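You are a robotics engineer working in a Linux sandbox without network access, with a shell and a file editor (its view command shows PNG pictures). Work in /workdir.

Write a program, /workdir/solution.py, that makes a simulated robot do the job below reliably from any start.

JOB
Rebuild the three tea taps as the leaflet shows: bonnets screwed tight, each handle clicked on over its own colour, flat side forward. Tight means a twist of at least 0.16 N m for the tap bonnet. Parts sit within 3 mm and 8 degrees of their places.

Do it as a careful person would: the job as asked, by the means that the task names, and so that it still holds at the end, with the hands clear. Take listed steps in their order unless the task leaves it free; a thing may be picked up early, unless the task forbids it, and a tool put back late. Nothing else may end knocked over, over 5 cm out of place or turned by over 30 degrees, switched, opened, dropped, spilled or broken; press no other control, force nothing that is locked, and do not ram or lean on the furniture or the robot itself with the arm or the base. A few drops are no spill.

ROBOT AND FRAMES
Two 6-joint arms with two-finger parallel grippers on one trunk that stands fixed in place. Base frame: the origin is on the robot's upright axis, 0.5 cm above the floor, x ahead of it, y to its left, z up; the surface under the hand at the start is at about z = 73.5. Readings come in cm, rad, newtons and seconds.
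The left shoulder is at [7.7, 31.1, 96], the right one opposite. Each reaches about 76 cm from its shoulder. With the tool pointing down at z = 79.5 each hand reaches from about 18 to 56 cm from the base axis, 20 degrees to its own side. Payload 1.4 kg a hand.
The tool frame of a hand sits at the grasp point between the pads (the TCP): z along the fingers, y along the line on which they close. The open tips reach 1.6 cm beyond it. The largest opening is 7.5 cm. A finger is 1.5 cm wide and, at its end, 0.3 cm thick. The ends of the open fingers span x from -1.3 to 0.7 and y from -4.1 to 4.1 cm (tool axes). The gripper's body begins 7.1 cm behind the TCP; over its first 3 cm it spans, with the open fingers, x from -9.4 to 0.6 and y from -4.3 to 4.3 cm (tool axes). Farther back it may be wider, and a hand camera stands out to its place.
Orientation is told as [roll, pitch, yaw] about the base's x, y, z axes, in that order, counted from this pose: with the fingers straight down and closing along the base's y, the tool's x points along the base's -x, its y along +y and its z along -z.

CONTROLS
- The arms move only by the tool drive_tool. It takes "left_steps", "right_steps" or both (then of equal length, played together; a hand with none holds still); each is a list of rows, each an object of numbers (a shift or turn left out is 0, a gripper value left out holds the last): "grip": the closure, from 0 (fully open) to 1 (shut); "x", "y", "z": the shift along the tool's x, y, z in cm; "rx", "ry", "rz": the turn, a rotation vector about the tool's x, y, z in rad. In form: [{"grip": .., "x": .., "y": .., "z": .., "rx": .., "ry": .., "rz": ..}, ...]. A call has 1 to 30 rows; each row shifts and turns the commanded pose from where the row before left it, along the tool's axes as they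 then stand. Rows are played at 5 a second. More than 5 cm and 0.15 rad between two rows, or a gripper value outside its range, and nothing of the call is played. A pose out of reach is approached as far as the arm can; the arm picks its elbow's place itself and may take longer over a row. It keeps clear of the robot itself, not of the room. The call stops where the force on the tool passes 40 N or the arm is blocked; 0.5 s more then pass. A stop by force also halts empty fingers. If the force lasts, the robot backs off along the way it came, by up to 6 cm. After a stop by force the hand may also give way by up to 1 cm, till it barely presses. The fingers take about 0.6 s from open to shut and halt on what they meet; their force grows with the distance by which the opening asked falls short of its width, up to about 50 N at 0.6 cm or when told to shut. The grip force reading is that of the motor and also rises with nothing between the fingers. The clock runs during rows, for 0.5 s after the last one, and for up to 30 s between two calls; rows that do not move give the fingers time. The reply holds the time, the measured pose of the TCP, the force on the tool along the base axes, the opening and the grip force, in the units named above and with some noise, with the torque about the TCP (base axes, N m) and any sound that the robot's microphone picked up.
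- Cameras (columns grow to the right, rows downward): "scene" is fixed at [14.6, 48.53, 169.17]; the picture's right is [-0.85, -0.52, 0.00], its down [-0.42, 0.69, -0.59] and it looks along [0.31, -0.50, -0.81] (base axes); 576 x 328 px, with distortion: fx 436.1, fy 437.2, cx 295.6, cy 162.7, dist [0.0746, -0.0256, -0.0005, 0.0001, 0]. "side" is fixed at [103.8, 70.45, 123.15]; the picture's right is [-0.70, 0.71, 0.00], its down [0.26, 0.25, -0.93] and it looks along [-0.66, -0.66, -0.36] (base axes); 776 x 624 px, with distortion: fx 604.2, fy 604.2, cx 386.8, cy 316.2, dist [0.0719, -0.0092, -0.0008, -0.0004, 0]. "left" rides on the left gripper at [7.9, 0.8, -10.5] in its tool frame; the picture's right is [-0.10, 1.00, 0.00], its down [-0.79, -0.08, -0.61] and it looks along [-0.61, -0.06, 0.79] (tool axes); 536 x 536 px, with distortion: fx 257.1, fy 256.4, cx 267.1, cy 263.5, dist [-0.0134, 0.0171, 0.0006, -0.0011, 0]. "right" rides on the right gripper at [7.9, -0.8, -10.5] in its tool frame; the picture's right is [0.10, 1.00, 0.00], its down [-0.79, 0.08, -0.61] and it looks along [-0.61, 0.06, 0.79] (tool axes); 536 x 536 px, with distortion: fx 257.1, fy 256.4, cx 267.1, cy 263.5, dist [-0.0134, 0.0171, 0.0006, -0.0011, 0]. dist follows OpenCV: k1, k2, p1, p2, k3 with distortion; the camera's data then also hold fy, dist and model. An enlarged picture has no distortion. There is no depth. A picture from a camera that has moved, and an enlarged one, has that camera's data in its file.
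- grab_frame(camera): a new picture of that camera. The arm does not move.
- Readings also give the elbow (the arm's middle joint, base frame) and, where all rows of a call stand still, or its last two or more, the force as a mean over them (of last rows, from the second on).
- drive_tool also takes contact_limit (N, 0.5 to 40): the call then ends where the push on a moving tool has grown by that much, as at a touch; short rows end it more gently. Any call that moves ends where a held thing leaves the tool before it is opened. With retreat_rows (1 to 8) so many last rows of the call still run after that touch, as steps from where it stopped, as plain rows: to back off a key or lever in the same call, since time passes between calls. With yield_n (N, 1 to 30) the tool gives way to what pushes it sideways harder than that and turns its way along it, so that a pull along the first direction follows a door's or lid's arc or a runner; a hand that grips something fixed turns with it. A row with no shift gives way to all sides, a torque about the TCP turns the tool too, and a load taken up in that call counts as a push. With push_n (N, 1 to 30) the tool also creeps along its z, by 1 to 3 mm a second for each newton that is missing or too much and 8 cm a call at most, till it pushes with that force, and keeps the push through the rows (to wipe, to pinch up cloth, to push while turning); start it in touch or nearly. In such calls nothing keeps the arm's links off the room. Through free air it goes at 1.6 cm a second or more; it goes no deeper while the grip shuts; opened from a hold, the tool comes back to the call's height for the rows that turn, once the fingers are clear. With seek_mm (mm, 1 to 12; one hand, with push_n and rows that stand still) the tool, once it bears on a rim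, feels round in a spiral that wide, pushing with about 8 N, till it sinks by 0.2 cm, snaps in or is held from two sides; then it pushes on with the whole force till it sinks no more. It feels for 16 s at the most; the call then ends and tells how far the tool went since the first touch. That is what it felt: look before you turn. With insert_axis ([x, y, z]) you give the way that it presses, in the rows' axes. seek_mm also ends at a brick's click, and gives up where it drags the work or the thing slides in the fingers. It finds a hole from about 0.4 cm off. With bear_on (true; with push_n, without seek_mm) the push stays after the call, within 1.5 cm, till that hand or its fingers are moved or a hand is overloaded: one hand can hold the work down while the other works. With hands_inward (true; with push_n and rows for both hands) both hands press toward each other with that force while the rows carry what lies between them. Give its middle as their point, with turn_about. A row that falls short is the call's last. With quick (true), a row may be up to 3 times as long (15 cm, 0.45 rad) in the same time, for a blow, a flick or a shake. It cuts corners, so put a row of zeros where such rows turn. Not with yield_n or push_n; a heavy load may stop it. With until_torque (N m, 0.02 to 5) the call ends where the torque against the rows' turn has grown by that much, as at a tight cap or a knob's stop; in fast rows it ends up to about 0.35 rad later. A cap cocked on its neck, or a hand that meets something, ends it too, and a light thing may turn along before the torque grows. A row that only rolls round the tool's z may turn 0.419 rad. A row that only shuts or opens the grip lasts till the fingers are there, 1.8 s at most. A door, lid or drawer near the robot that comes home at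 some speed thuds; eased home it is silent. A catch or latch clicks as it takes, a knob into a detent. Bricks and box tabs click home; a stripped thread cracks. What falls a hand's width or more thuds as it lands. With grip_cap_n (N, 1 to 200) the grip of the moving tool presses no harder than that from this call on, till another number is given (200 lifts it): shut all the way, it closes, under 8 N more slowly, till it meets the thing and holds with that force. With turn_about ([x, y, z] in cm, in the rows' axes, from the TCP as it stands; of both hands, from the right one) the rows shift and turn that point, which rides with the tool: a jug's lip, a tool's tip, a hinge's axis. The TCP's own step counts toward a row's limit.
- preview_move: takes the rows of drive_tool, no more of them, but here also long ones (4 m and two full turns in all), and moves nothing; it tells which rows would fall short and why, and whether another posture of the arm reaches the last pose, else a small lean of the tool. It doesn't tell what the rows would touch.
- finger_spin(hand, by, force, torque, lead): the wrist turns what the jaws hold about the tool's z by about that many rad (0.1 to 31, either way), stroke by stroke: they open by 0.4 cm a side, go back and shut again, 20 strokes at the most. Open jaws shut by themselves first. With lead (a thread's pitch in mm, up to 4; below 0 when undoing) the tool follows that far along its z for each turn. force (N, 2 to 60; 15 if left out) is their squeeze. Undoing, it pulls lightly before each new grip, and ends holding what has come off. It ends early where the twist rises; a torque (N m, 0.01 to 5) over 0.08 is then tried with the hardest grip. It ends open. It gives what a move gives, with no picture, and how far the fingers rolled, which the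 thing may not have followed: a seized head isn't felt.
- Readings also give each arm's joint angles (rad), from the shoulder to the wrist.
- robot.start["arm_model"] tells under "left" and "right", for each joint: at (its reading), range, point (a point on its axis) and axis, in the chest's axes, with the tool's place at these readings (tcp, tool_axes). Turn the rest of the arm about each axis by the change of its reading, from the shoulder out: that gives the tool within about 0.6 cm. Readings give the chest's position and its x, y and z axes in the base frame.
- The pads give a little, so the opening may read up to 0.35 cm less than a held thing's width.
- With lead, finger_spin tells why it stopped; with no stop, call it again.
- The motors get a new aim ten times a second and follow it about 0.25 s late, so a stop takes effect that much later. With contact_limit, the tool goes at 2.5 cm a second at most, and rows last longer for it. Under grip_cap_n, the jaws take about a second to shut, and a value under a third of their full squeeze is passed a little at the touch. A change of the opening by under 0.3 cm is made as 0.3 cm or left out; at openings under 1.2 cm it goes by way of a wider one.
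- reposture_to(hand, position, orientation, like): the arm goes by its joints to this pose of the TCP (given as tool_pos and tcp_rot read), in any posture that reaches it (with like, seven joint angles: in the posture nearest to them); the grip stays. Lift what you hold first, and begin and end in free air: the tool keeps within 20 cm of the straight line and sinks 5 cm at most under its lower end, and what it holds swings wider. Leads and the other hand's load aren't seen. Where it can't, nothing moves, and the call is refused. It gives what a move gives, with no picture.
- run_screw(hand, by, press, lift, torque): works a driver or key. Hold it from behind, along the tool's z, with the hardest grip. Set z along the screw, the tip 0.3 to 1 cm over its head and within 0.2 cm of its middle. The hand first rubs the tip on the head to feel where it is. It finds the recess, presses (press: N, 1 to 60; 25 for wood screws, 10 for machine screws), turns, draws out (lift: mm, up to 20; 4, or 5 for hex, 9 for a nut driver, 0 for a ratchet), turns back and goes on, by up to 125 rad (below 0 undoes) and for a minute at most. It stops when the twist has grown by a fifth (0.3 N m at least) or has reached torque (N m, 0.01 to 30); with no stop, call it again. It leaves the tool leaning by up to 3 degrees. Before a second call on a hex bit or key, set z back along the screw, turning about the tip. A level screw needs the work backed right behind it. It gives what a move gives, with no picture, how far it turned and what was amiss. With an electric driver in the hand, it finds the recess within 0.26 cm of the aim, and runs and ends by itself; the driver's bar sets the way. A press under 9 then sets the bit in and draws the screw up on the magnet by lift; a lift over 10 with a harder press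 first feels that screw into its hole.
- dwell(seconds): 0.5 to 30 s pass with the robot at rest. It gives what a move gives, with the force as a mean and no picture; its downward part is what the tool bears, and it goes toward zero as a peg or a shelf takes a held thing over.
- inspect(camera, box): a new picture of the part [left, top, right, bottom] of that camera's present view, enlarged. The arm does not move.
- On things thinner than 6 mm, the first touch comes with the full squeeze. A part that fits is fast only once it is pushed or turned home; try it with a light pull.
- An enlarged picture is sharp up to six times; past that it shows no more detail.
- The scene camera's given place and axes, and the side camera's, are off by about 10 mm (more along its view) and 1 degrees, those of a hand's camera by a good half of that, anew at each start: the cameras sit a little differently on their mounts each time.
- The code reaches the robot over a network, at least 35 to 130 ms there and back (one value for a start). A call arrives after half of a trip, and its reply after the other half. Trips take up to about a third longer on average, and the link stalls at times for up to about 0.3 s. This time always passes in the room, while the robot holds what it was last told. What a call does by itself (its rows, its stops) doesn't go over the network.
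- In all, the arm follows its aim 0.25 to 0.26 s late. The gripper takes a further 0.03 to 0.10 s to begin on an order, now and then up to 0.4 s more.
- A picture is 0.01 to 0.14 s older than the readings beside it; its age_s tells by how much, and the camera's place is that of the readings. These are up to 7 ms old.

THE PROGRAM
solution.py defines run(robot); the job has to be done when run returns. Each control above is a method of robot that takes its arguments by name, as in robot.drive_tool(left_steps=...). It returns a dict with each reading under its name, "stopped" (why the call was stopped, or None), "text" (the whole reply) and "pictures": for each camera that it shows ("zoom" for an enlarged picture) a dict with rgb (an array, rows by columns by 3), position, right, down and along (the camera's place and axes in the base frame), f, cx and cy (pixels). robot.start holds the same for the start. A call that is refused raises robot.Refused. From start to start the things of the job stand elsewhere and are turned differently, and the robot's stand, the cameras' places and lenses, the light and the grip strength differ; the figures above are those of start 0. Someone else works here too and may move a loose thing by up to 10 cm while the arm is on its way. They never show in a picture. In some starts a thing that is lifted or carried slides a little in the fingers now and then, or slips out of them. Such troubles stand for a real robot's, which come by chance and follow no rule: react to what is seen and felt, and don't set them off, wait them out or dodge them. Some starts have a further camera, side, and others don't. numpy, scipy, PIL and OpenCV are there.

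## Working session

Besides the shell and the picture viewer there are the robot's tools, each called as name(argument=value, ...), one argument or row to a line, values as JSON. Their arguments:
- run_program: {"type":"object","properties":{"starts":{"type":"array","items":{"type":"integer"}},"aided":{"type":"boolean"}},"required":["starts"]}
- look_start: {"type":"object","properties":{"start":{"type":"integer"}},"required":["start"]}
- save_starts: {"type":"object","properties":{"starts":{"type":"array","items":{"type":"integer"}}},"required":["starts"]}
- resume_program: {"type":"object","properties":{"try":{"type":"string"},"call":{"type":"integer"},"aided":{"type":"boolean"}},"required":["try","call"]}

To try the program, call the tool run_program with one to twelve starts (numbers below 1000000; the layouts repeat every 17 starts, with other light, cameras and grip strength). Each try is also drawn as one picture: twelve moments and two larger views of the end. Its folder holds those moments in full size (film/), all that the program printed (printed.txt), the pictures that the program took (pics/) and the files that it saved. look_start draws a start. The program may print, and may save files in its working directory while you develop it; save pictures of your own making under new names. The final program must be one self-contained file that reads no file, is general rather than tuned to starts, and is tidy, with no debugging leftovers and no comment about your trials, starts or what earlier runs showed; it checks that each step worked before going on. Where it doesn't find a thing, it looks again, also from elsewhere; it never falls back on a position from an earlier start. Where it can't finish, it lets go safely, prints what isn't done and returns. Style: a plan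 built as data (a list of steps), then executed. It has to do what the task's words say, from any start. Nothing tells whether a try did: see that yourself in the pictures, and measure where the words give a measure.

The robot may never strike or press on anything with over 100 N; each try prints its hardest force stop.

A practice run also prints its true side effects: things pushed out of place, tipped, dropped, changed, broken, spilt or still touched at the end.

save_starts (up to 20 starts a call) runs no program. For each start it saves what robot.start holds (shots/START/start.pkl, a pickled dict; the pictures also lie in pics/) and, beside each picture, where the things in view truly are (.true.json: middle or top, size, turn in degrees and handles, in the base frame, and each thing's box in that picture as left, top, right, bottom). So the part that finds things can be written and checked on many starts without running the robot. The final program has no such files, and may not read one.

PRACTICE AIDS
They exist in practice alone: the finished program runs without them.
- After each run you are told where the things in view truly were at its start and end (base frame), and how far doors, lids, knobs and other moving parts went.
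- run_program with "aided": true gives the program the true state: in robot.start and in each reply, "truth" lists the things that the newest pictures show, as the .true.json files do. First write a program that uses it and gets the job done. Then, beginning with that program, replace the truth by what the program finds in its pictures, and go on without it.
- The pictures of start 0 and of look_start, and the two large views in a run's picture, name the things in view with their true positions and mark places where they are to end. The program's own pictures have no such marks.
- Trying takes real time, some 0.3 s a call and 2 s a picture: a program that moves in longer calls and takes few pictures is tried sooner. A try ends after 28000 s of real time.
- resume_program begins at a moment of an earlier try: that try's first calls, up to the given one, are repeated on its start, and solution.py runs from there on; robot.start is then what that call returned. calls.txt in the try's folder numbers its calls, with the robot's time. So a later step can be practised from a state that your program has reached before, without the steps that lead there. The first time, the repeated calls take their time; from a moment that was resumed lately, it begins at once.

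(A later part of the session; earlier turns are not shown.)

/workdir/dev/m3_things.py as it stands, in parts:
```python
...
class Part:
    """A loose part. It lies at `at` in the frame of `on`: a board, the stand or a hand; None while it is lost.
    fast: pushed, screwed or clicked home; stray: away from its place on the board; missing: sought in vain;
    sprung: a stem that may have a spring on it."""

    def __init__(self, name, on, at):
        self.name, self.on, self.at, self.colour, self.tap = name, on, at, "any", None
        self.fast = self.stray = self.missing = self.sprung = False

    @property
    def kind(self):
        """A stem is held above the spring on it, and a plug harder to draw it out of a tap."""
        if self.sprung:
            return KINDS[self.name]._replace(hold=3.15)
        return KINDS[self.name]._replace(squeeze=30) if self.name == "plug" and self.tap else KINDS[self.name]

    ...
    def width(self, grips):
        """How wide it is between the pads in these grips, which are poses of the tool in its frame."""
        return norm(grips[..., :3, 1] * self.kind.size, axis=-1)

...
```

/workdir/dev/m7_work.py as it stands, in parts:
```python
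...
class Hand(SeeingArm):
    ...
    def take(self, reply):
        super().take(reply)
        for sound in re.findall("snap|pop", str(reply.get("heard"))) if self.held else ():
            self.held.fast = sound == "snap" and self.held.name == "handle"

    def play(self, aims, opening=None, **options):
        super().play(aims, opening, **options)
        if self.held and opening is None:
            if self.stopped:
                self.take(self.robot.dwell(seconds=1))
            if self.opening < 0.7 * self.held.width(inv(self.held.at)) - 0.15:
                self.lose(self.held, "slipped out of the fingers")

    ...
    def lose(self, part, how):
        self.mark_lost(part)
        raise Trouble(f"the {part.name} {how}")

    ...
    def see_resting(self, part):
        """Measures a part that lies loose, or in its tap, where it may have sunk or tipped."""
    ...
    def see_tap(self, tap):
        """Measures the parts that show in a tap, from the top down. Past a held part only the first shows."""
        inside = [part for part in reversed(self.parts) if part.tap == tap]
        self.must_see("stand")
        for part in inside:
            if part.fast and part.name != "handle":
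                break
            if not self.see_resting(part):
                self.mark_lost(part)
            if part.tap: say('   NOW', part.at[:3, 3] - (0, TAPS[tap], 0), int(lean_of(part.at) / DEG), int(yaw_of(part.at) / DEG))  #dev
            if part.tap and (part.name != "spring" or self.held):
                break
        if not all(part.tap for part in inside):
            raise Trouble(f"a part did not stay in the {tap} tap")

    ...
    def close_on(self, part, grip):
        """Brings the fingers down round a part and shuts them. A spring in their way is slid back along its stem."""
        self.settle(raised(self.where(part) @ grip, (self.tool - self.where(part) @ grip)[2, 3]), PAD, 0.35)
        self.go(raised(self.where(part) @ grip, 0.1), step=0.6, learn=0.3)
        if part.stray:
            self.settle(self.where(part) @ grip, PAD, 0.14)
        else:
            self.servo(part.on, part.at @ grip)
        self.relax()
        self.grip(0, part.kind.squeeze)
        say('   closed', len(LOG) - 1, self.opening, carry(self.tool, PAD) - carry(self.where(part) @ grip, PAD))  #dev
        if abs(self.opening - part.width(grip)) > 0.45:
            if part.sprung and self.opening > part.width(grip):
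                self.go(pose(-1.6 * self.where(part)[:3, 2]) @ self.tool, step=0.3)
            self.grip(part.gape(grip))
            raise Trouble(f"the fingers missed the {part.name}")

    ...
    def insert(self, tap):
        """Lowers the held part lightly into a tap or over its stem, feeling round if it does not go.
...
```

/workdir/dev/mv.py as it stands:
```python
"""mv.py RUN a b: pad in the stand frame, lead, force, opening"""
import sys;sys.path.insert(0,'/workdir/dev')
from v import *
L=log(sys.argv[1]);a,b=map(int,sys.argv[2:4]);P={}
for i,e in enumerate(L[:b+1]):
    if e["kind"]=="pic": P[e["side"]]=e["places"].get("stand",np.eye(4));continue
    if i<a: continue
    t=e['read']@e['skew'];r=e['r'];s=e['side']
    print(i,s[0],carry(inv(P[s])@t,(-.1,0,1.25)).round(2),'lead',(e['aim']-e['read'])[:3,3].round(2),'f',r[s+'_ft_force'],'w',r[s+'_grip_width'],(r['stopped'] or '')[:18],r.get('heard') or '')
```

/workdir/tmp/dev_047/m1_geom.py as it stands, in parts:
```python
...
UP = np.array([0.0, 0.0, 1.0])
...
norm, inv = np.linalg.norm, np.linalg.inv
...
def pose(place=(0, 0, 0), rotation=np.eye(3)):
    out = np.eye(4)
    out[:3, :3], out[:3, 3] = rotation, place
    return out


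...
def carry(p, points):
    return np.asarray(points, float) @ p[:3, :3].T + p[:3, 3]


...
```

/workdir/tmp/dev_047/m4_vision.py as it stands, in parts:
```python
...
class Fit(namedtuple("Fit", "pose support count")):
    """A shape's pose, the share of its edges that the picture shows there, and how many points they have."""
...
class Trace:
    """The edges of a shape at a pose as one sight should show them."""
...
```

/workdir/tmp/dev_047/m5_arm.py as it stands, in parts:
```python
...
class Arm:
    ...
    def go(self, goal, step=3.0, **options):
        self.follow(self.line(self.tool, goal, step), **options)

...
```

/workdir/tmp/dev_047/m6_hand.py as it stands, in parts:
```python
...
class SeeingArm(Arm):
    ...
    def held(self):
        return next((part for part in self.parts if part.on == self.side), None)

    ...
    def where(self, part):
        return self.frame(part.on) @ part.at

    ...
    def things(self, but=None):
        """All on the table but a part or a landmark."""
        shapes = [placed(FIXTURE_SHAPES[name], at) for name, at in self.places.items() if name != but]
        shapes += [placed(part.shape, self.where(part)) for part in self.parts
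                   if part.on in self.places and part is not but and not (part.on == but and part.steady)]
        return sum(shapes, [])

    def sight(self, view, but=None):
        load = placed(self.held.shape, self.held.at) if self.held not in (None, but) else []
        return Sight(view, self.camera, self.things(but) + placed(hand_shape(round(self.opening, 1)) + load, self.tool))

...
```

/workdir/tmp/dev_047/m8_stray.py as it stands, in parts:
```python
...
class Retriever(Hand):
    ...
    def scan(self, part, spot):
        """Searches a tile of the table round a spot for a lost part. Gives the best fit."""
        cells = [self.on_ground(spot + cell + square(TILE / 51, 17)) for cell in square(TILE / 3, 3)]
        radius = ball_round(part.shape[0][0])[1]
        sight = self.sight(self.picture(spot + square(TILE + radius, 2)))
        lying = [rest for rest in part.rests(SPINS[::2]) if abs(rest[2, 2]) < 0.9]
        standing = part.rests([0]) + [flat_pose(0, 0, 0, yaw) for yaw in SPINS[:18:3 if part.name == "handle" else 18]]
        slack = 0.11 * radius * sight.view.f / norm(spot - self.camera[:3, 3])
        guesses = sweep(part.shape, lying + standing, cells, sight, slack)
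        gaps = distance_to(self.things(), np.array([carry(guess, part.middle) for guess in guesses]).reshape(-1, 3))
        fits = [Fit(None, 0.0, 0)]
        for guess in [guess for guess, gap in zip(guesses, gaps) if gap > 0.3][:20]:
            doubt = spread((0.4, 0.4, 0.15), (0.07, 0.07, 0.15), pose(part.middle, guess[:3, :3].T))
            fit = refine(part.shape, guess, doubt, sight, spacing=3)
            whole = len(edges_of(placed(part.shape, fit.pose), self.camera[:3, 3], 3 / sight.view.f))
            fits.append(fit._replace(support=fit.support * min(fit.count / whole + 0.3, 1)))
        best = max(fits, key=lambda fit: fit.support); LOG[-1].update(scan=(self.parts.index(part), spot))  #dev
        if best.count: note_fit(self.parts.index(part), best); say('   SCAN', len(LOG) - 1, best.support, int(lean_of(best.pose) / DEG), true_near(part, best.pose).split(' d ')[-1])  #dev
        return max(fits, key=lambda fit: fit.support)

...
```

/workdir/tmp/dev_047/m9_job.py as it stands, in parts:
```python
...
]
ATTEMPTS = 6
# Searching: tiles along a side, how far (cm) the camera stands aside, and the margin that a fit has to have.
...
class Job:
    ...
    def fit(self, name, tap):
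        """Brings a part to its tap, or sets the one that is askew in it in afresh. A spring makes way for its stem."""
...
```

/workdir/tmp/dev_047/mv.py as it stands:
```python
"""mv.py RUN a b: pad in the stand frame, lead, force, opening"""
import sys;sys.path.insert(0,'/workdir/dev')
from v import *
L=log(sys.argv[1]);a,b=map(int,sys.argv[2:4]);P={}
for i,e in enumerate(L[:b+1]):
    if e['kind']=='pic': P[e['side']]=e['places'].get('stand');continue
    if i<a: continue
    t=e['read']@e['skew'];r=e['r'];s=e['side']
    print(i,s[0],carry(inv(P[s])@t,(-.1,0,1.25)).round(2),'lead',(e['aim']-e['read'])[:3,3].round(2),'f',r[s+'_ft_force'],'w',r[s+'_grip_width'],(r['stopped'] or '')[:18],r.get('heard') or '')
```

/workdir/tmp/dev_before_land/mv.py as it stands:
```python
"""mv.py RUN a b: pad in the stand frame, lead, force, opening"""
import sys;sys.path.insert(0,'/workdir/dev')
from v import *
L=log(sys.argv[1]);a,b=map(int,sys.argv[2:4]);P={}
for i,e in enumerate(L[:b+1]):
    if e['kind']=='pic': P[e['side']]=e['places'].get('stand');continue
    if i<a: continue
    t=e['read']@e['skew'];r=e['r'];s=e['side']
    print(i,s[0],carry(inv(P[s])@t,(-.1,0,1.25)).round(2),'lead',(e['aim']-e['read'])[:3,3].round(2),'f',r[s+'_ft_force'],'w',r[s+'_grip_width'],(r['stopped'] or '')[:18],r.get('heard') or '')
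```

```bash
cd /workdir && cat dev/m1_geom.py dev/m5_arm.py; cat dev/snap.py; cat dev/sub.py; ls dev; ls -d */ ; ls runs 2>/dev/null | tail -30
```

```text
"""Rebuilds the three tea taps as the leaflet shows: plugs, stems, springs, bonnets, handles.

The hand cameras find the tap stand, the boards and the parts by fitting their shapes to the pictures' edges.
run() goes through the list PLAN. Each step is checked by sight, by the torque or by the click. A step that
has not worked is tried again, and a part that was moved or has fallen is sought on the table.
"""

import contextlib
import functools
import itertools
import re
from collections import namedtuple

import cv2
import numpy as np
from scipy.spatial import ConvexHull
from scipy.spatial.transform import Rotation

# ---------------------------------------------------------------- poses
# A pose is a 4 x 4 matrix, a twist is (shift, rotation vector); lengths are in cm.

UP = np.array([0.0, 0.0, 1.0])
TOOL_DOWN = np.diag([-1.0, 1.0, -1.0])
DEG = np.pi / 180
norm, inv = np.linalg.norm, np.linalg.inv


def unit(v):
    return v / np.maximum(norm(v, axis=-1, keepdims=True), 1e-12)


def wrap(angle, period=2 * np.pi):
    return (angle + period / 2) % period - period / 2


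def turn(vector):
    return cv2.Rodrigues(np.asarray(vector, float))[0]


def turn_vector(rotation):
    return Rotation.from_matrix(rotation).as_rotvec()


def pose(place=(0, 0, 0), rotation=np.eye(3)):
    out = np.eye(4)
    out[:3, :3], out[:3, 3] = rotation, place
    return out


def flat_pose(x, y, z, yaw=0.0):
    return pose((x, y, z), turn(UP * yaw))


def raised(p, height):
    return pose(UP * height) @ p


def about(point, rotation):
    """The motion that turns things about a point."""
    return pose(point - rotation @ point, rotation)


def carry(p, points):
    return np.asarray(points, float) @ p[:3, :3].T + p[:3, 3]


def from_twist(twist):
    return pose(twist[:3], turn(twist[3:]))


def to_twist(p):
    return np.r_[p[:3, 3], turn_vector(p[:3, :3])]


def yaw_of(p):
    return np.arctan2(-p[0, 1], p[1, 1])


def lean_of(p):
    """Angle between a pose's z and the z of the frame that it is given in."""
    return np.arccos(np.clip(p[2, 2], -1, 1))


def align(a, b):
    """The least rotation that takes the unit vector a to b."""
    axis = np.cross(a, b)
    return turn(unit(axis) * np.arctan2(norm(axis), a @ b))


def spread(shift, angle, frame=np.eye(4)):
    """Covariance of a twist that has these deviations along and about the axes of frame."""
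    rotation, place = frame[:3, :3], frame[:3, 3]
    adjoint = np.zeros((6, 6))
    adjoint[:3, :3] = adjoint[3:, 3:] = rotation
    adjoint[:3, 3:] = np.cross(place, rotation.T).T
    root = adjoint * np.r_[np.broadcast_to(shift, 3), np.broadcast_to(angle, 3)]
    return root @ root.T

from m4_vision import *  #dev

# ---------------------------------------------------------------- moving an arm

JOINTS = [0, 1, 3, 4, 5, 6]
ROW_GRAIN = np.repeat([0.01, 0.01 * DEG], 3)
FRICTION_LAG = np.array([3, 15, 7, 7, 5, 4]) * 1e-3
BACKLASH = np.array([2.7, 0, 0, 0, 1, 0]) * 1e-3
STIFFNESS = np.array([80, 80, 80, 10, 10, 10]) * 100.0
LEAST_ROOM = np.array([0.05, 0.05, 0.3, 0.06, 0.15, 0.06])
EASY_ROOM = np.array([0.3, 0.3, 1.15, 0.3, 0.6, 0.3])
TURNING_COST = np.array([0.3, 0, 0, 0, 0.2, 0.08])


class Trouble(Exception):
    """A step did not work."""


def tool_rotation(yaw, tilt):
    """Fingers down, then tilted so that they point outward along yaw; they close level."""
    return turn(UP * yaw) @ turn((0, -tilt, 0)) @ TOOL_DOWN


class Chain:
    """An arm's kinematics. Joint angles and poses may come in stacks."""

    def __init__(self, start, side):
        model = start["arm_model"][side]
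        chest = pose(start["chest position"], Rotation.from_matrix(np.transpose(start["chest axes"])).as_matrix())
        self.home, self.range = np.array(model["at"])[JOINTS], np.array(model["range"])[JOINTS].T
        self.ahead = self.home * (0, 1, 1, 1, 1, 0)
        self.points = carry(chest, model["point"])[JOINTS]
        self.axes = unit(np.array(model["axis"])[JOINTS]) @ chest[:3, :3].T
        self.tool = chest @ pose(model["tcp"], Rotation.from_matrix(np.transpose(model["tool_axes"])).as_matrix())

    def forward(self, angles):
        """The tool's pose and the Jacobian."""
        moved, points, axes = np.broadcast_to(np.eye(4), angles.shape[:-1] + (4, 4)), [], []
        for point, axis, angle in zip(self.points, self.axes, np.moveaxis(angles - self.home, -1, 0)):
            points.append(moved[..., :3, :3] @ point + moved[..., :3, 3])
            axes.append(moved[..., :3, :3] @ axis)
            screw = np.zeros((4, 4))
            screw[:3, :3], screw[:3, 3] = np.cross(np.eye(3), axis), np.cross(point, axis)
            angle = angle[..., None, None]
            moved = moved @ (np.eye(4) + np.sin(angle) * screw + (1 - np.cos(angle)) * (screw @ screw))
        tool, points, axes = moved @ self.tool, np.stack(points, -1), np.stack(axes, -1)
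        return tool, np.concatenate([np.cross(axes, tool[..., :3, 3:] - points, axis=-2), axes], -2)

    def solve(self, goals, seed=None):
        """Joint angles for poses, and how far (cm) they miss. Without a seed they keep off the joints' ends."""
        low, high = self.range + np.outer((1, -1), LEAST_ROOM) * (seed is None)
        seed = self.ahead if seed is None else seed
        angles, weight = np.broadcast_to(seed, goals.shape[:-2] + (6,)), np.repeat([1.0, 20.0], 3)
        for _ in range(30):
            tool, jacobian = self.forward(angles)
            swing = turn_vector(goals[..., :3, :3] @ np.swapaxes(tool[..., :3, :3], -1, -2))
            error = np.concatenate([(goals - tool)[..., :3, 3], swing], -1) * weight
            if abs(error).max() < 1e-3:
                break
            pull = np.swapaxes(jacobian, -1, -2) * weight
            damping = (0.5 + 20 * norm(error, axis=-1))[..., None, None] * np.eye(6)
            for _ in range(3):
                step = np.linalg.solve(pull @ np.swapaxes(pull, -1, -2) + damping, pull @ error[..., None])[..., 0]
                pull = pull * np.where(step < 0, angles > low, angles < high)[..., None]
            angles = np.clip(angles + step / np.maximum(1, abs(step).max(-1, keepdims=True) / 0.3), low, high)
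        return angles, norm(error, axis=-1)

    def strain(self, goals, slack):
        """How near poses bring the joints to their ends and the elbow to stretching; inf out of reach by slack (cm)."""
        angles, miss = self.solve(goals)
        room = np.minimum(angles - self.range[0], self.range[1] - angles)
        strain = np.maximum(1 - room / EASY_ROOM, 0) ** 2 + TURNING_COST * (angles - self.ahead) ** 2
        return np.where(miss < slack, strain.sum(-1) + miss, np.inf)


class Arm:
    """Moves an arm whose joints lag and sag, and whose hand is turned against its readings by skew."""

    def __init__(self, robot, side):
        self.robot, self.side, self.chain = robot, side, Chain(robot.start, side)
        self.skew, self.sag, self.angles = np.eye(4), np.zeros(6), self.chain.home
        self.take(robot.start)
        self.aim, self.adrift = self.read, False

    def take(self, reply):
        own = {key.split("_", 1)[1]: value for key, value in reply.items() if key.startswith(self.side + "_")}
        self.read = pose(own["tool_pos"], Rotation.from_euler("xyz", own["tcp_rot"]).as_matrix() @ TOOL_DOWN)
        motors = self.chain.solve(self.read, np.array(own["joint angles"])[JOINTS])[0]
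        self.angles = np.clip(self.angles, motors - BACKLASH, motors + BACKLASH)
        self.posture = self.chain.forward(self.angles)[0]
        self.force, self.torque = np.array(own["ft_force"]), np.array(own["ft_torque"])
        self.opening, self.stopped = own["grip_width"], bool(reply.get("stopped"))
        note_move(self, reply)  #dev

    @property
    def tool(self):
        return self.posture @ self.skew

    def play(self, aims, opening=None, **options):
        """Leads the commanded pose through the aims, in rows of whole hundredths of a centimetre and a degree."""
        rows = []
        for aim in aims:
            twist = to_twist(inv(self.aim) @ aim)
            for left in range(int(max(norm(twist[:3]) / 4.9, norm(twist[3:]) / 0.145)) + 1, 0, -1):
                row = np.round(to_twist(inv(self.aim) @ aim) / left / ROW_GRAIN) * ROW_GRAIN
                rows.append(dict(zip(("x", "y", "z", "rx", "ry", "rz"), row.tolist())))
                self.aim = self.aim @ from_twist(row)
        if opening is not None:
            rows[0]["grip"] = float(np.clip(1 - opening / FULL_OPENING, 0, 1))
        for first in range(0, len(rows), 30):
            reply = self.robot.drive_tool(**{self.side + "_steps": rows[first:first + 30]}, **options)
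            self.take(reply)
            if any(key.startswith(self.side + " hand out of reach") for key in reply):
                self.regain_aim()
                raise Trouble(f"the {self.side} arm does not reach that far")
            if self.stopped:
                self.aim, self.adrift = self.read, True
                break

    def regain_aim(self):
        """A stop leaves the commanded pose unknown. Going by the joints to where the tool is sets it anew."""
        here = self.chain.forward(self.chain.solve(self.read)[0])[0]
        rotation = Rotation.from_matrix(here[:3, :3] @ TOOL_DOWN)
        with contextlib.suppress(self.robot.Refused):
            self.take(self.robot.reposture_to(hand=self.side, position=here[:3, 3].tolist(),
                                              orientation=rotation.as_euler("xyz").tolist(),
                                              like=np.insert(self.angles, 2, 0).tolist()))
            self.aim, self.adrift = here, self.stopped
            say('   REGAIN', len(LOG) - 1, to_twist(inv(here) @ self.read) * [1, 1, 1, 57, 57, 57], self.opening)  #dev
        if self.aim is not here: say('   REFUSED regain')  #dev

    def follow(self, poses, push=0.0, learn=0.0, **options):
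        """Takes the tool through poses, ahead by what friction holds back and by what it takes to push down
        (N). The share learn of the miss that remains is put down to sag."""
        before, trend, aims = self.angles, 0, []
        for angles in self.chain.solve(np.array(poses) @ inv(self.skew))[0]:
            trend = np.clip(trend + (angles - before) / 0.0025, -2, 2)
            load = -push * self.chain.forward(angles)[1][2] / STIFFNESS
            aims.append(self.chain.forward(angles + (FRICTION_LAG + BACKLASH) * np.tanh(trend) + self.sag + load)[0])
            before = angles
        self.play(aims, **options)
        if not self.stopped:
            self.sag = np.clip(self.sag + learn * np.clip(before - self.angles, -0.01, 0.01), -0.02, 0.02)

    def relax(self):
        self.follow([self.tool])

    def grip(self, opening, squeeze=15):
        """Moves the fingers and waits till they rest. Where something keeps them from opening, they ease off it."""
        self.play([self.aim], opening, grip_cap_n=squeeze)
        for _ in range(6):
            before = self.opening
            if abs(before - opening) < 0.15:
                break
            self.take(self.robot.dwell(seconds=0.5))
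            if abs(self.opening - before) < 0.03:
                break
        if self.opening < opening - 0.5:
            self.play([self.aim] * 3, self.opening - 0.18)
            say('   !! JAM', len(LOG) - 1, before, self.opening)  #dev

    def line(self, start, goal, step):
        shift, swing = (goal - start)[:3, 3], turn_vector(goal[:3, :3] @ start[:3, :3].T)
        count = int(max(norm(shift) / step, norm(swing) / 0.12)) + 1
        return [pose(start[:3, 3] + share * shift, turn(share * swing) @ start[:3, :3])
                for share in np.arange(1, count + 1) / count]

    def arc(self, start, goal):
        """The way between two poses on which all joints turn evenly."""
        first, last = self.chain.solve(np.array([start, goal]) @ inv(self.skew))[0]
        count = int(norm((last - first) / (0.06, 0.07, 0.08, 0.12, 0.12, 0.13))) + 2
        return list(self.chain.forward(np.linspace(first, last, count)[1:])[0] @ self.skew)

    def go(self, goal, step=3.0, **options):
        self.follow(self.line(self.tool, goal, step), **options)

    def misses(self, goal, point):
        """How far (cm) this point of the tool frame is from where goal puts it; height and turn count less."""
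        shift = carry(goal, point) - carry(self.tool, point)
        return max(norm(shift * (1, 1, 0.5)), 4 * norm(to_twist(inv(goal) @ self.tool)[3:]))

    def settle(self, goal, point, within):
        """Closes in on a pose."""
        for _ in range(7):
            if self.misses(goal, point) < within:
                break
            self.go(goal, step=1.0, learn=0.2)

    def steer(self, goal, point, touch=3.0):
        """Sinks to goal in short steps, each of which also makes up for most of this point's miss to the side
        and for a lean. It stops where the tool skids or touches with this force (N), and tells whether it did."""
        free = max(self.force[2], 0)
        for _ in range(5 + int(6 * (self.tool - goal)[2, 3])):
            here = carry(self.tool, point)
            miss, swing = carry(goal, point) - here, turn_vector((goal @ inv(self.tool))[:3, :3])
            say('      steer', len(LOG) - 1, 0, -miss, self.force, 0, swing / DEG)  #dev
            if self.force[2] > free + touch or norm(miss[:2]) > 0.5:
                return True
            if miss[2] > -0.05:
                break
            swing -= np.clip(swing, -0.25 * DEG, 0.25 * DEG)
            self.play([pose((*0.7 * miss[:2], max(miss[2], -0.25))) @ about(here, turn(0.6 * swing)) @ self.aim])
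        return False
"""job_at(run, call): the job as it stood at a step's start; hand_at(run, idx): the hand as it stood at a logged picture"""
import sys,pickle;sys.path.insert(0,'/workdir');sys.path.insert(0,'/workdir/dev')
import solution as S
from solution import *
import util
S.say=lambda *a:None;S.note_fit=lambda *a:None;S.true_near=lambda *a:''
class R: pass
def job_at(run,call=0):
    s=pickle.loads(pickle.load(open(f'/workdir/runs/{run}/snaps.pkl','rb'))[call]);r=R();r.start=s[3]
    for p in r.start['pictures'].values(): p['rgb']=np.zeros(p['rgb'],np.uint8)
    job=Job(r)
    for p,d in zip(job.parts,s[1]): d.pop('kind',0);vars(p).update(d)
    for h,d in zip(job.hands,s[2]): vars(h).update(d);h.park=lambda:None
    return job
def hand_at(run,i,L=None):
    e=(L or util.log(run))[i];job=job_at(run);h=job.hands[e['side']=='right']
    h.posture,h.skew,h.mount,h.places,h.opening=e['read'],e['skew'],e['mount'],dict(e['places']),e['w']
    for p,(n,on,at,c) in zip(job.parts,e['parts']):
        p.on,p.at,p.colour=on,at,c
        p.tap=next((t for t in TAPS if on=='stand' and norm(at[:2,3]-(0,TAPS[t]))<1.5 and at[2,3]>6),None)
    v=util.view(e);v.__class__=S.View;h.picture=lambda *a:v
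    return job,h,e
def sub(f,a,b,n=1):
    f='/workdir/dev/'+f;s=open(f).read();assert a in s,(f,a);open(f,'w').write(s.replace(a,b,n))
def cut(f,a,b,new):
    p='/workdir/dev/'+f;s=open(p).read();i=s.index(a);j=s.index(b,i) if b else len(s);open(p,'w').write(s[:i]+new+s[j:])
aims.py
alts.py
alts2.py
ba.py
base0.py
bias.py
brief.py
build.py
cage.py
ck.py
cover.py
cyc.py
devlog.py
drift.py
dry.py
entry.py
entry2.py
f.sh
falls.py
feel.py
fling.py
fr.py
fr2.py
fr3.py
gone.py
kick.py
lag.py
land.py
last.py
lat.py
m1_geom.py
m2_shape.py
m3_things.py
m4_vision.py
m5_arm.py
m6_hand.py
m7_work.py
m8_stray.py
m9_job.py
mv.py
offl.py
old
oor.py
oor2.py
out.py
pm.py
pull.py
r1.py
reach.py
rec.py
rel.py
rel2.py
rel3.py
rel4.py
rel5.py
sink.py
snap.py
spr.py
st.sh
stands.py
steer.py
sub.py
sum.py
swsup.py
track.py
util.py
v.py
watch.py
when.py
x1.py
x10.py
x11.py
x12.py
x13.py
x14.py
x15.py
x16.py
x2.py
x3.py
x4.py
x5.py
x6.py
x7.py
x8.py
x9.py
z.py
dev/
pics/
runs/
shots/
start0/
tmp/
050_start310
050_start313
050_start360
051_start222
051_start303
051_start360
052_start384
052_start385
052_start386
052_start387
052_start388
052_start389
052_start390
052_start391
052_start392
052_start393
052_start394
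052_start395
053_start396
053_start397
053_start398
053_start399
053_start400
053_start401
053_start402
053_start403
053_start404
053_start405
053_start406
053_start407
```

```bash
cd /workdir && rm -rf tmp/dev_053 && mkdir -p tmp/dev_053 && cp dev/m[0-9]_*.py tmp/dev_053/ && python3 - <<'EOF'
import sys
sys.path.insert(0,'dev'); from sub import *
sub('m7_work.py','''        super().play(aims, opening, **options)
        if self.held and opening is None:
            if self.stopped:
                self.take(self.robot.dwell(seconds=1))
            if self.opening < 0.7 * self.held.width(inv(self.held.at)) - 0.15:
''','''        """Also notices a slip. That stops a move, so without a stop the part has fallen where the move began."""
        last = self.tool
        super().play(aims, opening, **options)
        if self.held and opening is None:
            if self.stopped:
                last = self.tool
                self.take(self.robot.dwell(seconds=1))
            if self.opening < 0.7 * self.held.width(inv(self.held.at)) - 0.15:
                self.held.at = inv(self.tool) @ last @ self.held.at
''')
EOF
sed -n 135,150p dev/m4_vision.py; grep -n "SCAN\|SEARCH\|TROUBLE" runs/053_start397/out.txt | head -50; cat dev/util.py | head -60
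```

```text
    maps = [view.strength(grid, np.array([[np.cos(way), np.sin(way)]]), tint)[1] for way in ways]
    maps = np.array([cv2.blur(cv2.dilate(one, np.ones((int(slack) | 1,) * 2)), (3, 3)) for one in maps])
    found = []
    for spots, rest in itertools.product(cells, rests):
        trace = Trace(shape, pose(spots.mean(0)) @ rest, sight._replace(others=()), 6)
        outline = (trace.tints == tint).all(1)
        if outline.sum() > 12:
            shifts = view.project(carry(lens, spots)) - view.project(carry(lens, spots.mean(0)))
            x, y = ((trace.pixels[outline, None] + shifts + 1).clip(0, view.size - 1) / 2).astype(int).T
            way = np.round(np.arctan2(*trace.normals[outline].T[::-1]) / ways[1]).astype(int)
            scores = maps[way, y, x].mean(1)
            found.append((scores.max(), pose(spots[scores.argmax()]) @ rest))
    return [at for _, at in sorted(found, key=lambda pair: -pair[0])]


def chroma(rgb):
1046:TROUBLE 1205 the handle slipped out of the fingers
1048:   SEARCH handle [ 0.02  9.61 15.87]
1055:   SCAN 1222 0.58 82 [-9.7 29.6 -2.4]
1064:TROUBLE 1229 the handle is not where it was
1066:   SEARCH handle [-3.13 12.2   0.86]
1072:   SCAN 1243 0.58 82 [-9.7 29.6 -2.4]
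1081:TROUBLE 1251 the handle is not where it was
1083:   SEARCH handle [-3.13 12.19  0.87]
1089:   SCAN 1265 0.58 82 [-9.7 29.6 -2.4]
1098:TROUBLE 1272 the handle is not where it was
1100:   SEARCH handle [-3.13 12.2   0.87]
1106:   SCAN 1286 0.58 82 [-9.7 29.6 -2.4]
1115:TROUBLE 1293 the handle is not where it was
1117:   SEARCH handle [-3.13 12.19  0.84]
1123:   SCAN 1307 0.58 82 [-9.7 29.6 -2.4]
1132:TROUBLE 1314 the handle is not where it was
import pickle,numpy as np,cv2,glob,sys,os
sys.path.insert(0,'/workdir')
from PIL import Image
np.set_printoptions(precision=3,suppress=True,linewidth=200)
def pics(d): return [e for e in pickle.load(open(f'/workdir/runs/{d}/log.pkl','rb')) if e['kind']=='pic']
def show(ims,out='a',cols=3,labels=None,flip=True,h=None):
    L=[]
    for k,i in enumerate(ims):
        i=np.ascontiguousarray(i[::-1,::-1] if flip else i).copy()
        if h: i=cv2.resize(i,(int(i.shape[1]*h/i.shape[0]),h),interpolation=cv2.INTER_AREA if h<i.shape[0] else cv2.INTER_CUBIC)
        if labels is not None:
            cv2.putText(i,str(labels[k]),(4,16),0,.5,(0,0,0),3);cv2.putText(i,str(labels[k]),(4,16),0,.5,(255,255,0),1)
        L.append(i)
    W=max(i.shape[1] for i in L);H=max(i.shape[0] for i in L);cols=min(cols,len(L));M=np.zeros((H*((len(L)+cols-1)//cols),W*cols,3),np.uint8)
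    for k,i in enumerate(L): M[k//cols*H:k//cols*H+i.shape[0],k%cols*W:k%cols*W+i.shape[1]]=i
    Image.fromarray(M).save(f'/workdir/tmp/{out}.png')
def overlay(view,shape,at,cam,others=(),col=(0,255,0),k=1,im=None,spacing=4):
    from m4_vision import Trace,Sight
    if im is None: im=cv2.resize(view.rgb,None,fx=k,fy=k,interpolation=cv2.INTER_CUBIC)
    t=Trace(shape,at,Sight(view,cam,others),spacing)
    for p in t.pixels: cv2.circle(im,tuple((((p+.5)*k-.5)*16).astype(int).tolist()),10,col,-1,cv2.LINE_AA,4)
    return im
def undist(p):
    K=np.array([[p['f'],0,p['cx']-.3],[0,p.get('fy',p['f']),p['cy']-.3],[0,0,1]]);K2=K.copy();K2[1,1]=p['f']
    return {**p,'rgb':cv2.undistort(p['rgb'],K,np.array(p['dist'],float),None,K2)}
def plot(series,out='a',W=1400,H=170):
    ims=[]
    for S in series:
        im=np.full((H,W,3),255,np.uint8);lo=min(np.min(s) for s in S);hi=max(np.max(s) for s in S)+1e-9
        Y=lambda s:H-8-(np.array(s)-lo)/(hi-lo)*(H-16)
        cv2.line(im,(0,int(Y(0))),(W,int(Y(0))),(200,200,200));cv2.line(im,(0,H-1),(W,H-1),(0,0,0))
        for s,c in zip(S,[(0,0,255),(255,0,0),(0,160,0),(0,0,0)]):
            p=np.c_[np.linspace(50,W-5,len(s)),Y(s)].astype(np.int32);cv2.polylines(im,[p],False,c,1,cv2.LINE_AA)
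            for q in p: cv2.circle(im,tuple(q.tolist()),2,c,-1)
        cv2.putText(im,'%.3g'%hi,(0,14),0,.4,(0,0,0));cv2.putText(im,'%.3g'%lo,(0,H-6),0,.4,(0,0,0));ims.append(im)
    Image.fromarray(np.vstack(ims)).save(f'/workdir/tmp/{out}.png')
def log(d):
    L=sum((pickle.load(open(f,'rb')) for f in sorted(glob.glob(glob.glob(f'/workdir/runs/{d}')[0]+'/log*.pkl'))),[])
    return L
def rgb(e):
    r=e['pic']['rgb'];return r if r.ndim==3 else cv2.imdecode(r,1)
def view(e):
    from m4_vision import View
    return View({**e['pic'],'rgb':rgb(e)})
def scatter(sets,out='a',S=400,cols=3):
    ims=[]
    for pts,lim in sets:
        im=np.full((S,S,3),255,np.uint8);cv2.line(im,(0,S//2),(S,S//2),(180,)*3);cv2.line(im,(S//2,0),(S//2,S),(180,)*3);cv2.line(im,(0,S),(S,0),(220,)*3);cv2.rectangle(im,(0,0),(S-1,S-1),(0,0,0))
        for P,c in zip(pts,[(0,0,255),(255,0,0),(0,160,0),(0,0,0)]):
            for x,y in P: cv2.circle(im,(int(S/2+x/lim*S/2),int(S/2-y/lim*S/2)),2,c,-1)
        cv2.putText(im,'+-%g'%lim,(3,14),0,.4,(0,0,0));ims.append(im)
    show(ims,out,cols,flip=False)
```

```bash
cd /workdir && grep -n "last = self.tool" dev/m7_work.py && sed -n 1038,1066p runs/053_start397/out.txt | cut -c1-220; python3 dev/mv.py 053_start397 1195 1207 2>&1 | cut -c1-220
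```

```text
42:        last = self.tool
46:                last = self.tool
   look 1196 peg board 0.72 388 shift [ 0.    0.03 -0.01] [ 0.13 -0.04 -0.2 ]
   servo miss [-0.04  0.14  0.02]
   examine 1197 handle peg board 0.68 319 moved [ 0.13 -0.02  0.1 ] [ 0.05 -0.02  0.34] alt 0 TRUE [54.0, -27.0, 78.0] tilt 0 yaw -93.0 d [ 0.4 -0.2  0.7]
   look 1199 peg board 0.64 431 shift [-0.01 -0.03  0.02] [-0.15  0.01 -0.14]
   servo miss [ 0.01  0.06 -0.01]
   closed 1202 2.79 [-0.03 -0.06  0.08]
   !! 1204 1434.80 stopped (right hand): the held thing left the tool; the commanded pose is now the measured one None
   REGAIN 1204 [-0.01  0.05 -0.02 -0.   -0.    0.  ] 0.00
TROUBLE 1205 the handle slipped out of the fingers
STEP 19 call 1206 fit handle red attempt 1
   SEARCH handle [ 0.02  9.61 15.87]
   REGAIN 1212 [-0.09  0.   -0.14  0.   -0.11 -0.  ] 0.99
   REGAIN 1215 [ 0.01  0.01 -0.   -0.03 -0.   -0.11] 6.69
   look 1217 stand 0.63 510 shift [-0.17  0.25 -0.6 ] [-0.18  0.71 -0.78]
   examine 1218 handle stand 0.07 308 moved [ 0.15 -0.14  0.27] [ 2.41  2.94 -7.6 ] alt 0 TRUE [54.2, -21.5, 78.0] tilt 0 yaw -93.0 d [-6.1 30.  11.2]
   REGAIN 1219 [-0.03  0.01 -0.05  0.22 -0.   -0.23] 7.50
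   look 1221 stand 0.63 513 shift [0.02 0.   0.02] [-0.08  0.   -0.06]
   SCAN 1222 0.58 82 [-9.7 29.6 -2.4]
   examine 1223 handle stand 0.56 187 moved [ 0.23 -0.04 -0.23] [ -0.77 -10.9    4.01] alt 0 TRUE [54.2, -21.5, 78.0] tilt 0 yaw -93.0 d [-9.4 29.6 -2.6]
   EASIEST left 13 -177 -180 inf
   EASIEST left 13 188 -150 4.28
   REGAIN 1224 [ 0.   -0.05 -0.01 -0.   -0.11  0.  ] 7.50
   look 1226 stand 0.62 696 shift [ 0.01 -0.15  0.62] [ 0.29 -0.38  1.51]
   look 1228 stand 0.60 709 shift [-0.03 -0.05 -0.01] [-0.05  0.1   0.06]
   servo miss [ 0.06 -0.2   0.11]
   examine 1229 handle stand 0.17 340 moved [-1.5   0.2   0.27] [ 1.61  0.36 -1.63] alt 1 TRUE [54.2, -21.5, 78.0] tilt 0 yaw -93.0 d [-10.9  29.6  -1.8]
TROUBLE 1229 the handle is not where it was
STEP 19 call 1230 fit handle red attempt 2
   SEARCH handle [-3.13 12.2   0.86]
1195 r [  4.16 -27.98   8.99] lead [-0.28  0.25 -0.75] f [0.6, 0.0, 1.1] w 4.5  
1198 r [  4.23 -27.97   6.44] lead [-0.28  0.28 -0.69] f [0.7, 0.4, 0.8] w 4.5  
1200 r [  4.22 -27.96   6.53] lead [ 0.05  0.03 -0.04] f [0.4, -0.3, 0.0] w 4.5  
1201 r [  4.21 -27.96   6.51] lead [ 0.06  0.03 -0.02] f [-0.4, -0.5, -0.6] w 2.79  
1202 r [  4.21 -27.96   6.51] lead [ 0.06  0.03 -0.02] f [-0.6, -0.2, -0.2] w 2.79  
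1203 r [  4.11 -27.96   9.36] lead [0.38 0.05 1.  ] f [-0.5, 0.7, -1.0] w 2.85  
1204 r [  4.12 -27.96   9.38] lead [0.37 0.05 0.98] f [1.4, 0.4, -0.9] w 0.0 stopped (right han 
1205 r [-0.02  9.6  21.14] lead [-0.19  0.09 -0.43] f [-1.9, -2.8, -0.9] w 0.0  
1206 l [-20.5   39.94  21.25] lead [-0.05 -0.07  0.07] f [-1.0, 0.3, -0.4] w 5.7  
1207 l [-20.5   39.92  21.25] lead [-0.05 -0.05  0.07] f [-0.8, 0.1, -0.9] w 6.69  
```

```bash
cd /workdir && python3 - <<'EOF'
import sys
sys.path.insert(0,'dev'); from sub import *
sub('m1_geom.py','from scipy.spatial import ConvexHull','from scipy.spatial import ConvexHull, KDTree')
sub('m3_things.py','''    sprung: a stem that may have a spring on it."""
''','''    sprung: a stem that may have a spring on it; phantoms: where in the stand's frame it only seemed to lie."""
''')
sub('m3_things.py','''        self.fast = self.stray = self.missing = self.sprung = False
''','''        self.fast = self.stray = self.missing = self.sprung = False
        self.phantoms = []
''')
sub('m3_things.py','hold=3.15','hold=3.4')
sub('m9_job.py','ATTEMPTS = 6','ATTEMPTS = 10')
sub('m7_work.py','''        if not self.see_resting(part):
            self.lose(part, "is not where it was")
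''','''        if not self.see_resting(part):
            part.phantoms += [carry(inv(self.places["stand"]) @ self.where(part), part.middle)] * part.stray
            self.lose(part, "is not where it was")
''')
sub('m7_work.py','''                self.go(pose(-1.6 * self.where(part)[:3, 2]) @ self.tool, step=0.3)
''','''                self.go(pose(-1.6 * self.where(part)[:3, 2]) @ self.tool, step=0.3)
                part.at = part.at @ pose(-0.8 * UP * part.stray)
''')
sub('m8_stray.py','''        """Searches a tile of the table round a spot for a lost part. Gives the best fit."""
''','''        """Searches a tile of the table round a spot for a lost part. Gives the best fit. A fit counts less where
        it is partly hidden, where it borrows the edges of known things, and where one has proved false before."""
''')
sub('m8_stray.py','''        fits = [Fit(None, 0.0, 0)]
''','''        known = KDTree(Trace(self.things(), np.eye(4), sight._replace(others=()), 2).pixels)
        phantoms = carry(self.places["stand"], np.reshape(part.phantoms, (-1, 3)))
        fits = [Fit(None, 0.0, 0)]
''')
sub('m8_stray.py','''            fits.append(fit._replace(support=fit.support * min(fit.count / whole + 0.3, 1)))
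''','''            borrowed = (known.query(Trace(part.shape, fit.pose, sight, 3).pixels)[0] < 2.5).sum() / whole
            false = (norm(phantoms - carry(fit.pose, part.middle), axis=1) < 2).sum()
            SCANS.append((fit, whole, borrowed))  #dev
            support = fit.support * min(fit.count / whole + 0.3, 1) - 0.5 * borrowed - 0.13 * false
            fits.append(fit._replace(support=support))
''')
EOF
grep -n "^LOG\|^BUDGET" dev/devlog.py; sed -i '0,/^BUDGET/s//SCANS = []\nBUDGET/' dev/devlog.py; python3 dev/build.py dev; grep -l SCAN runs/0[3-5]*/out.txt | wc -l; grep -h SCAN runs/04[0-9]*/out.txt runs/05*/out.txt | wc -l; grep -H "SCAN" runs/04[0-27]*/out.txt runs/05[23]*/out.txt | cut -c6-100 | head -70
```

```text
3:LOG = []
4:BUDGET = 2800
59
717
040_start336/out.txt:   SCAN 140 0.75 175 [ 0.7  0.3 -0.3]
040_start339/out.txt:   SCAN 130 0.82 179 [ 0.3  0.3 -0.1]
040_start341/out.txt:   SCAN 770 0.70 0 [ 0.2  0.  -0.1]
040_start342/out.txt:   SCAN 625 0.49 3 [ 0.7 -0.1 -0.1]
040_start343/out.txt:   SCAN 1129 0.25 88 [ 5.4 -4.  -0.2]
040_start343/out.txt:   SCAN 1133 0.24 119 [ -5.1 -12.2  -1.2]
040_start343/out.txt:   SCAN 1137 0.45 125 [  1.7 -18.3  -1.1]
040_start343/out.txt:   SCAN 1142 0.58 1 [ 0.1  0.8 -0.7]
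040_start345/out.txt:   SCAN 541 0.52 5 [ 0.3 -0.  -0.2]
040_start346/out.txt:   SCAN 641 0.52 2 [-0.1  0.2 -0.1]
040_start347/out.txt:   SCAN 41 0.82 0 [ 0.1  0.3 -0.2]
041_start350/out.txt:   SCAN 184 0.46 5 [-1.2 -0.1  1.1]
041_start350/out.txt:   SCAN 188 0.47 94 [-12.6  -6.7   0.1]
041_start350/out.txt:   SCAN 194 0.35 94 [-12.  -15.2   0.7]
041_start350/out.txt:   SCAN 200 0.44 94 [-2.  -0.4  0. ]
041_start350/out.txt:   SCAN 204 0.74 98 [-0.   0.2  0.1]
041_start351/out.txt:   SCAN 1273 0.25 10 [-3.8 -6.1 -8.8]
041_start351/out.txt:   SCAN 1277 0.17 89 [ -5.5 -10.   -9.4]
041_start351/out.txt:   SCAN 1281 0.27 90 [  1.7 -26.9  -9.1]
041_start351/out.txt:   SCAN 1285 0.21 84 [-4.  -1.6 -8.9]
041_start351/out.txt:   SCAN 1289 0.14 90 [ 13.4 -12.5  -9.5]
041_start351/out.txt:   SCAN 1293 0.18 97 [-14.6 -25.4  -8.9]
041_start351/out.txt:   SCAN 1297 0.15 92 [-5.   0.7 -9.3]
041_start351/out.txt:   SCAN 1301 0.29 95 [ 12.8 -26.6  -9.8]
041_start351/out.txt:   SCAN 1305 0.24 89 [10.1 -3.6 -9.4]
041_start351/out.txt:   SCAN 1309 0.33 93 [ -4.8 -11.4  -9. ]
041_start351/out.txt:   SCAN 1314 0.22 5 [ -5.3 -13.8  -9.2]
041_start351/out.txt:   SCAN 1318 0.25 91 [  1.9 -26.6  -9. ]
041_start351/out.txt:   SCAN 1322 0.21 85 [-4.1  2.1 -9.1]
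041_start351/out.txt:   SCAN 1326 0.20 90 [13.6 -7.3 -9.4]
041_start351/out.txt:   SCAN 1330 0.18 83 [-14.4 -25.8  -9. ]
041_start351/out.txt:   SCAN 1334 0.16 88 [-4.7 -2.4 -9.5]
041_start351/out.txt:   SCAN 1338 0.27 91 [ 11.4 -26.1  -9.8]
041_start351/out.txt:   SCAN 1342 0.02 90 [10.   2.8 -9.5]
041_start351/out.txt:   SCAN 1346 0.28 90 [-4.2 -8.  -8.8]
041_start351/out.txt:   SCAN 1350 0.20 88 [-18.  -11.6  -9.8]
041_start351/out.txt:   SCAN 1354 0.18 90 [ -5.8 -20.8  -9.3]
041_start351/out.txt:   SCAN 1358 0.20 3 [ 4.2 -4.2 -8.3]
041_start351/out.txt:   SCAN 1362 0.26 89 [  6.7 -14.1  -8.6]
041_start351/out.txt:   SCAN 1366 0.24 6 [-11.5 -18.7  -9.9]
041_start351/out.txt:   SCAN 1370 0.17 90 [-5.2 -0.7 -9. ]
041_start351/out.txt:   SCAN 1374 0.27 94 [  3.7 -25.4  -9.2]
041_start351/out.txt:   SCAN 1378 0.24 89 [ 8.8 -2.5 -9. ]
041_start351/out.txt:   SCAN 1382 0.17 88 [-18.3 -11.1  -9.9]
041_start351/out.txt:   SCAN 1393 0.29 94 [-3.6  0.8 -9. ]
041_start351/out.txt:   SCAN 1400 0.38 2 [ 27.8 -12.2  -8.8]
041_start351/out.txt:   SCAN 1405 0.13 88 [-17.6 -12.3  -9.9]
041_start351/out.txt:   SCAN 1409 0.08 88 [ -1.7 -16.9   0.4]
041_start351/out.txt:   SCAN 1413 0.22 96 [-17.  -31.7  -8.8]
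041_start351/out.txt:   SCAN 1420 0.19 92 [-4.8 -0.2 -9.5]
041_start351/out.txt:   SCAN 1427 0.32 91 [ 14.4 -26.8  -9.8]
041_start351/out.txt:   SCAN 1434 0.29 89 [ 9.4  1.5 -9.5]
041_start351/out.txt:   SCAN 1441 0.44 99 [ 20.3 -23.7 -10.1]
041_start353/out.txt:   SCAN 95 0.79 0 [-0.2  0.5 -0.2]
041_start359/out.txt:   SCAN 534 0.54 2 [ 0.1  0.1 -0.1]
042_start360/out.txt:   SCAN 123 0.76 1 [ 0.3  0.  -0.1]
042_start361/out.txt:   SCAN 536 0.51 5 [ 0.3 -0.6  0.1]
042_start363/out.txt:   SCAN 141 0.22 89 [0.9 9.4 0.1]
042_start363/out.txt:   SCAN 145 0.19 93 [-10.1  10.   -1. ]
042_start363/out.txt:   SCAN 149 0.82 0 [ 0.2 -0.4 -0.1]
042_start363/out.txt:   SCAN 672 0.27 104 [-2.8  2.   0.4]
042_start363/out.txt:   SCAN 676 0.30 97 [-5.8  9.2 -0.3]
042_start363/out.txt:   SCAN 680 0.41 94 [-0.2  0.5 -0.1]
042_start363/out.txt:   SCAN 686 0.35 98 [-2.8 -1.4 -9.4]
042_start363/out.txt:   SCAN 690 0.30 99 [ 8.1  6.4 -0.3]
042_start363/out.txt:   SCAN 697 0.31 97 [-5.3  0.3 -0.6]
042_start363/out.txt:   SCAN 703 0.26 99 [-5.4  2.3 -9.9]
042_start363/out.txt:   SCAN 709 0.31 98 [ 7.5 -5.8 -0. ]
042_start363/out.txt:   SCAN 715 0.29 97 [ 7.7  1.6 -9.4]
042_start363/out.txt:   SCAN 721 0.57 98 [ 0.1  0.5 -0.1]
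```

```bash
cd /workdir && grep -n "def true_near" -A16 dev/devlog.py; grep -n "def note_pic" -A12 dev/devlog.py; grep -n "SCANS" dev/*.py | head
```

```text
27:def true_near(part, at):
28-    T = [t for t in next(e for e in LOG[::-1] if e['kind'] == 'pic')['truth'] or [] if part.name in t['name']]
29-    if not T: return ''
30-    c = carry(at, part.middle); t = min(T, key=lambda t: norm(c - t['centre']))
31-    return 'TRUE %s tilt %s yaw %s d %s' % (t['centre'], t['tilt'], t['yaw'], (c - t['centre']).round(1))
32-def note_step(job, step, attempt):
33-    say('STEP', PLAN.index(step), 'call', len(LOG), *step, 'attempt', attempt)
34-    SNAPS[len(LOG)] = _pk.dumps((PLAN.index(step), [dict(vars(p)) for p in job.parts], [{k: v for k, v in vars(h).items() if k not in ('robot', 'parts', 'wide', 'chain')} for h in job.hands],
35-        {k: ({c: {**p, 'rgb': np.shape(p['rgb'])} for c, p in v.items()} if k == 'pictures' else v) for k, v in job.robot.start.items()}))
36-def dev_skip(job, step):
37-    global RESUME
38-    if not RESUME: return False
39-    if PLAN.index(step) < RESUME[0]: return True
40-    for p, d in zip(job.parts, RESUME[1]): vars(p).update(d)
41-    for h, d in zip(job.hands, RESUME[2]): vars(h).update(d)
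42-    RESUME = None
43-def dev_scene(job):
20:def note_pic(arm, reply, **k):
21-    LOG.append(dict(kind='pic', side=arm.side, pic=_pack(reply), read=arm.posture, skew=arm.skew, w=arm.opening, truth=reply.get('truth'), **k))
22-def save_log():
23-    [_pk.dump(LOG[k:k + 500], open('log%d.pkl' % (k // 500), 'wb')) for k in range(0, len(LOG), 500)]; _pk.dump(SNAPS, open('snaps.pkl', 'wb'))
24-    say('END calls', len(LOG), 'cpu', _tm.process_time())
25-def note_fit(what, fit):
26-    next(e for e in LOG[::-1] if e['kind'] == 'pic')['fits'].append((what, fit.pose, fit.support))
27-def true_near(part, at):
28-    T = [t for t in next(e for e in LOG[::-1] if e['kind'] == 'pic')['truth'] or [] if part.name in t['name']]
29-    if not T: return ''
30-    c = carry(at, part.middle); t = min(T, key=lambda t: norm(c - t['centre']))
31-    return 'TRUE %s tilt %s yaw %s d %s' % (t['centre'], t['tilt'], t['yaw'], (c - t['centre']).round(1))
32-def note_step(job, step, attempt):
dev/devlog.py:4:SCANS = []
dev/m8_stray.py:56:            SCANS.append((fit, whole, borrowed))  #dev
```

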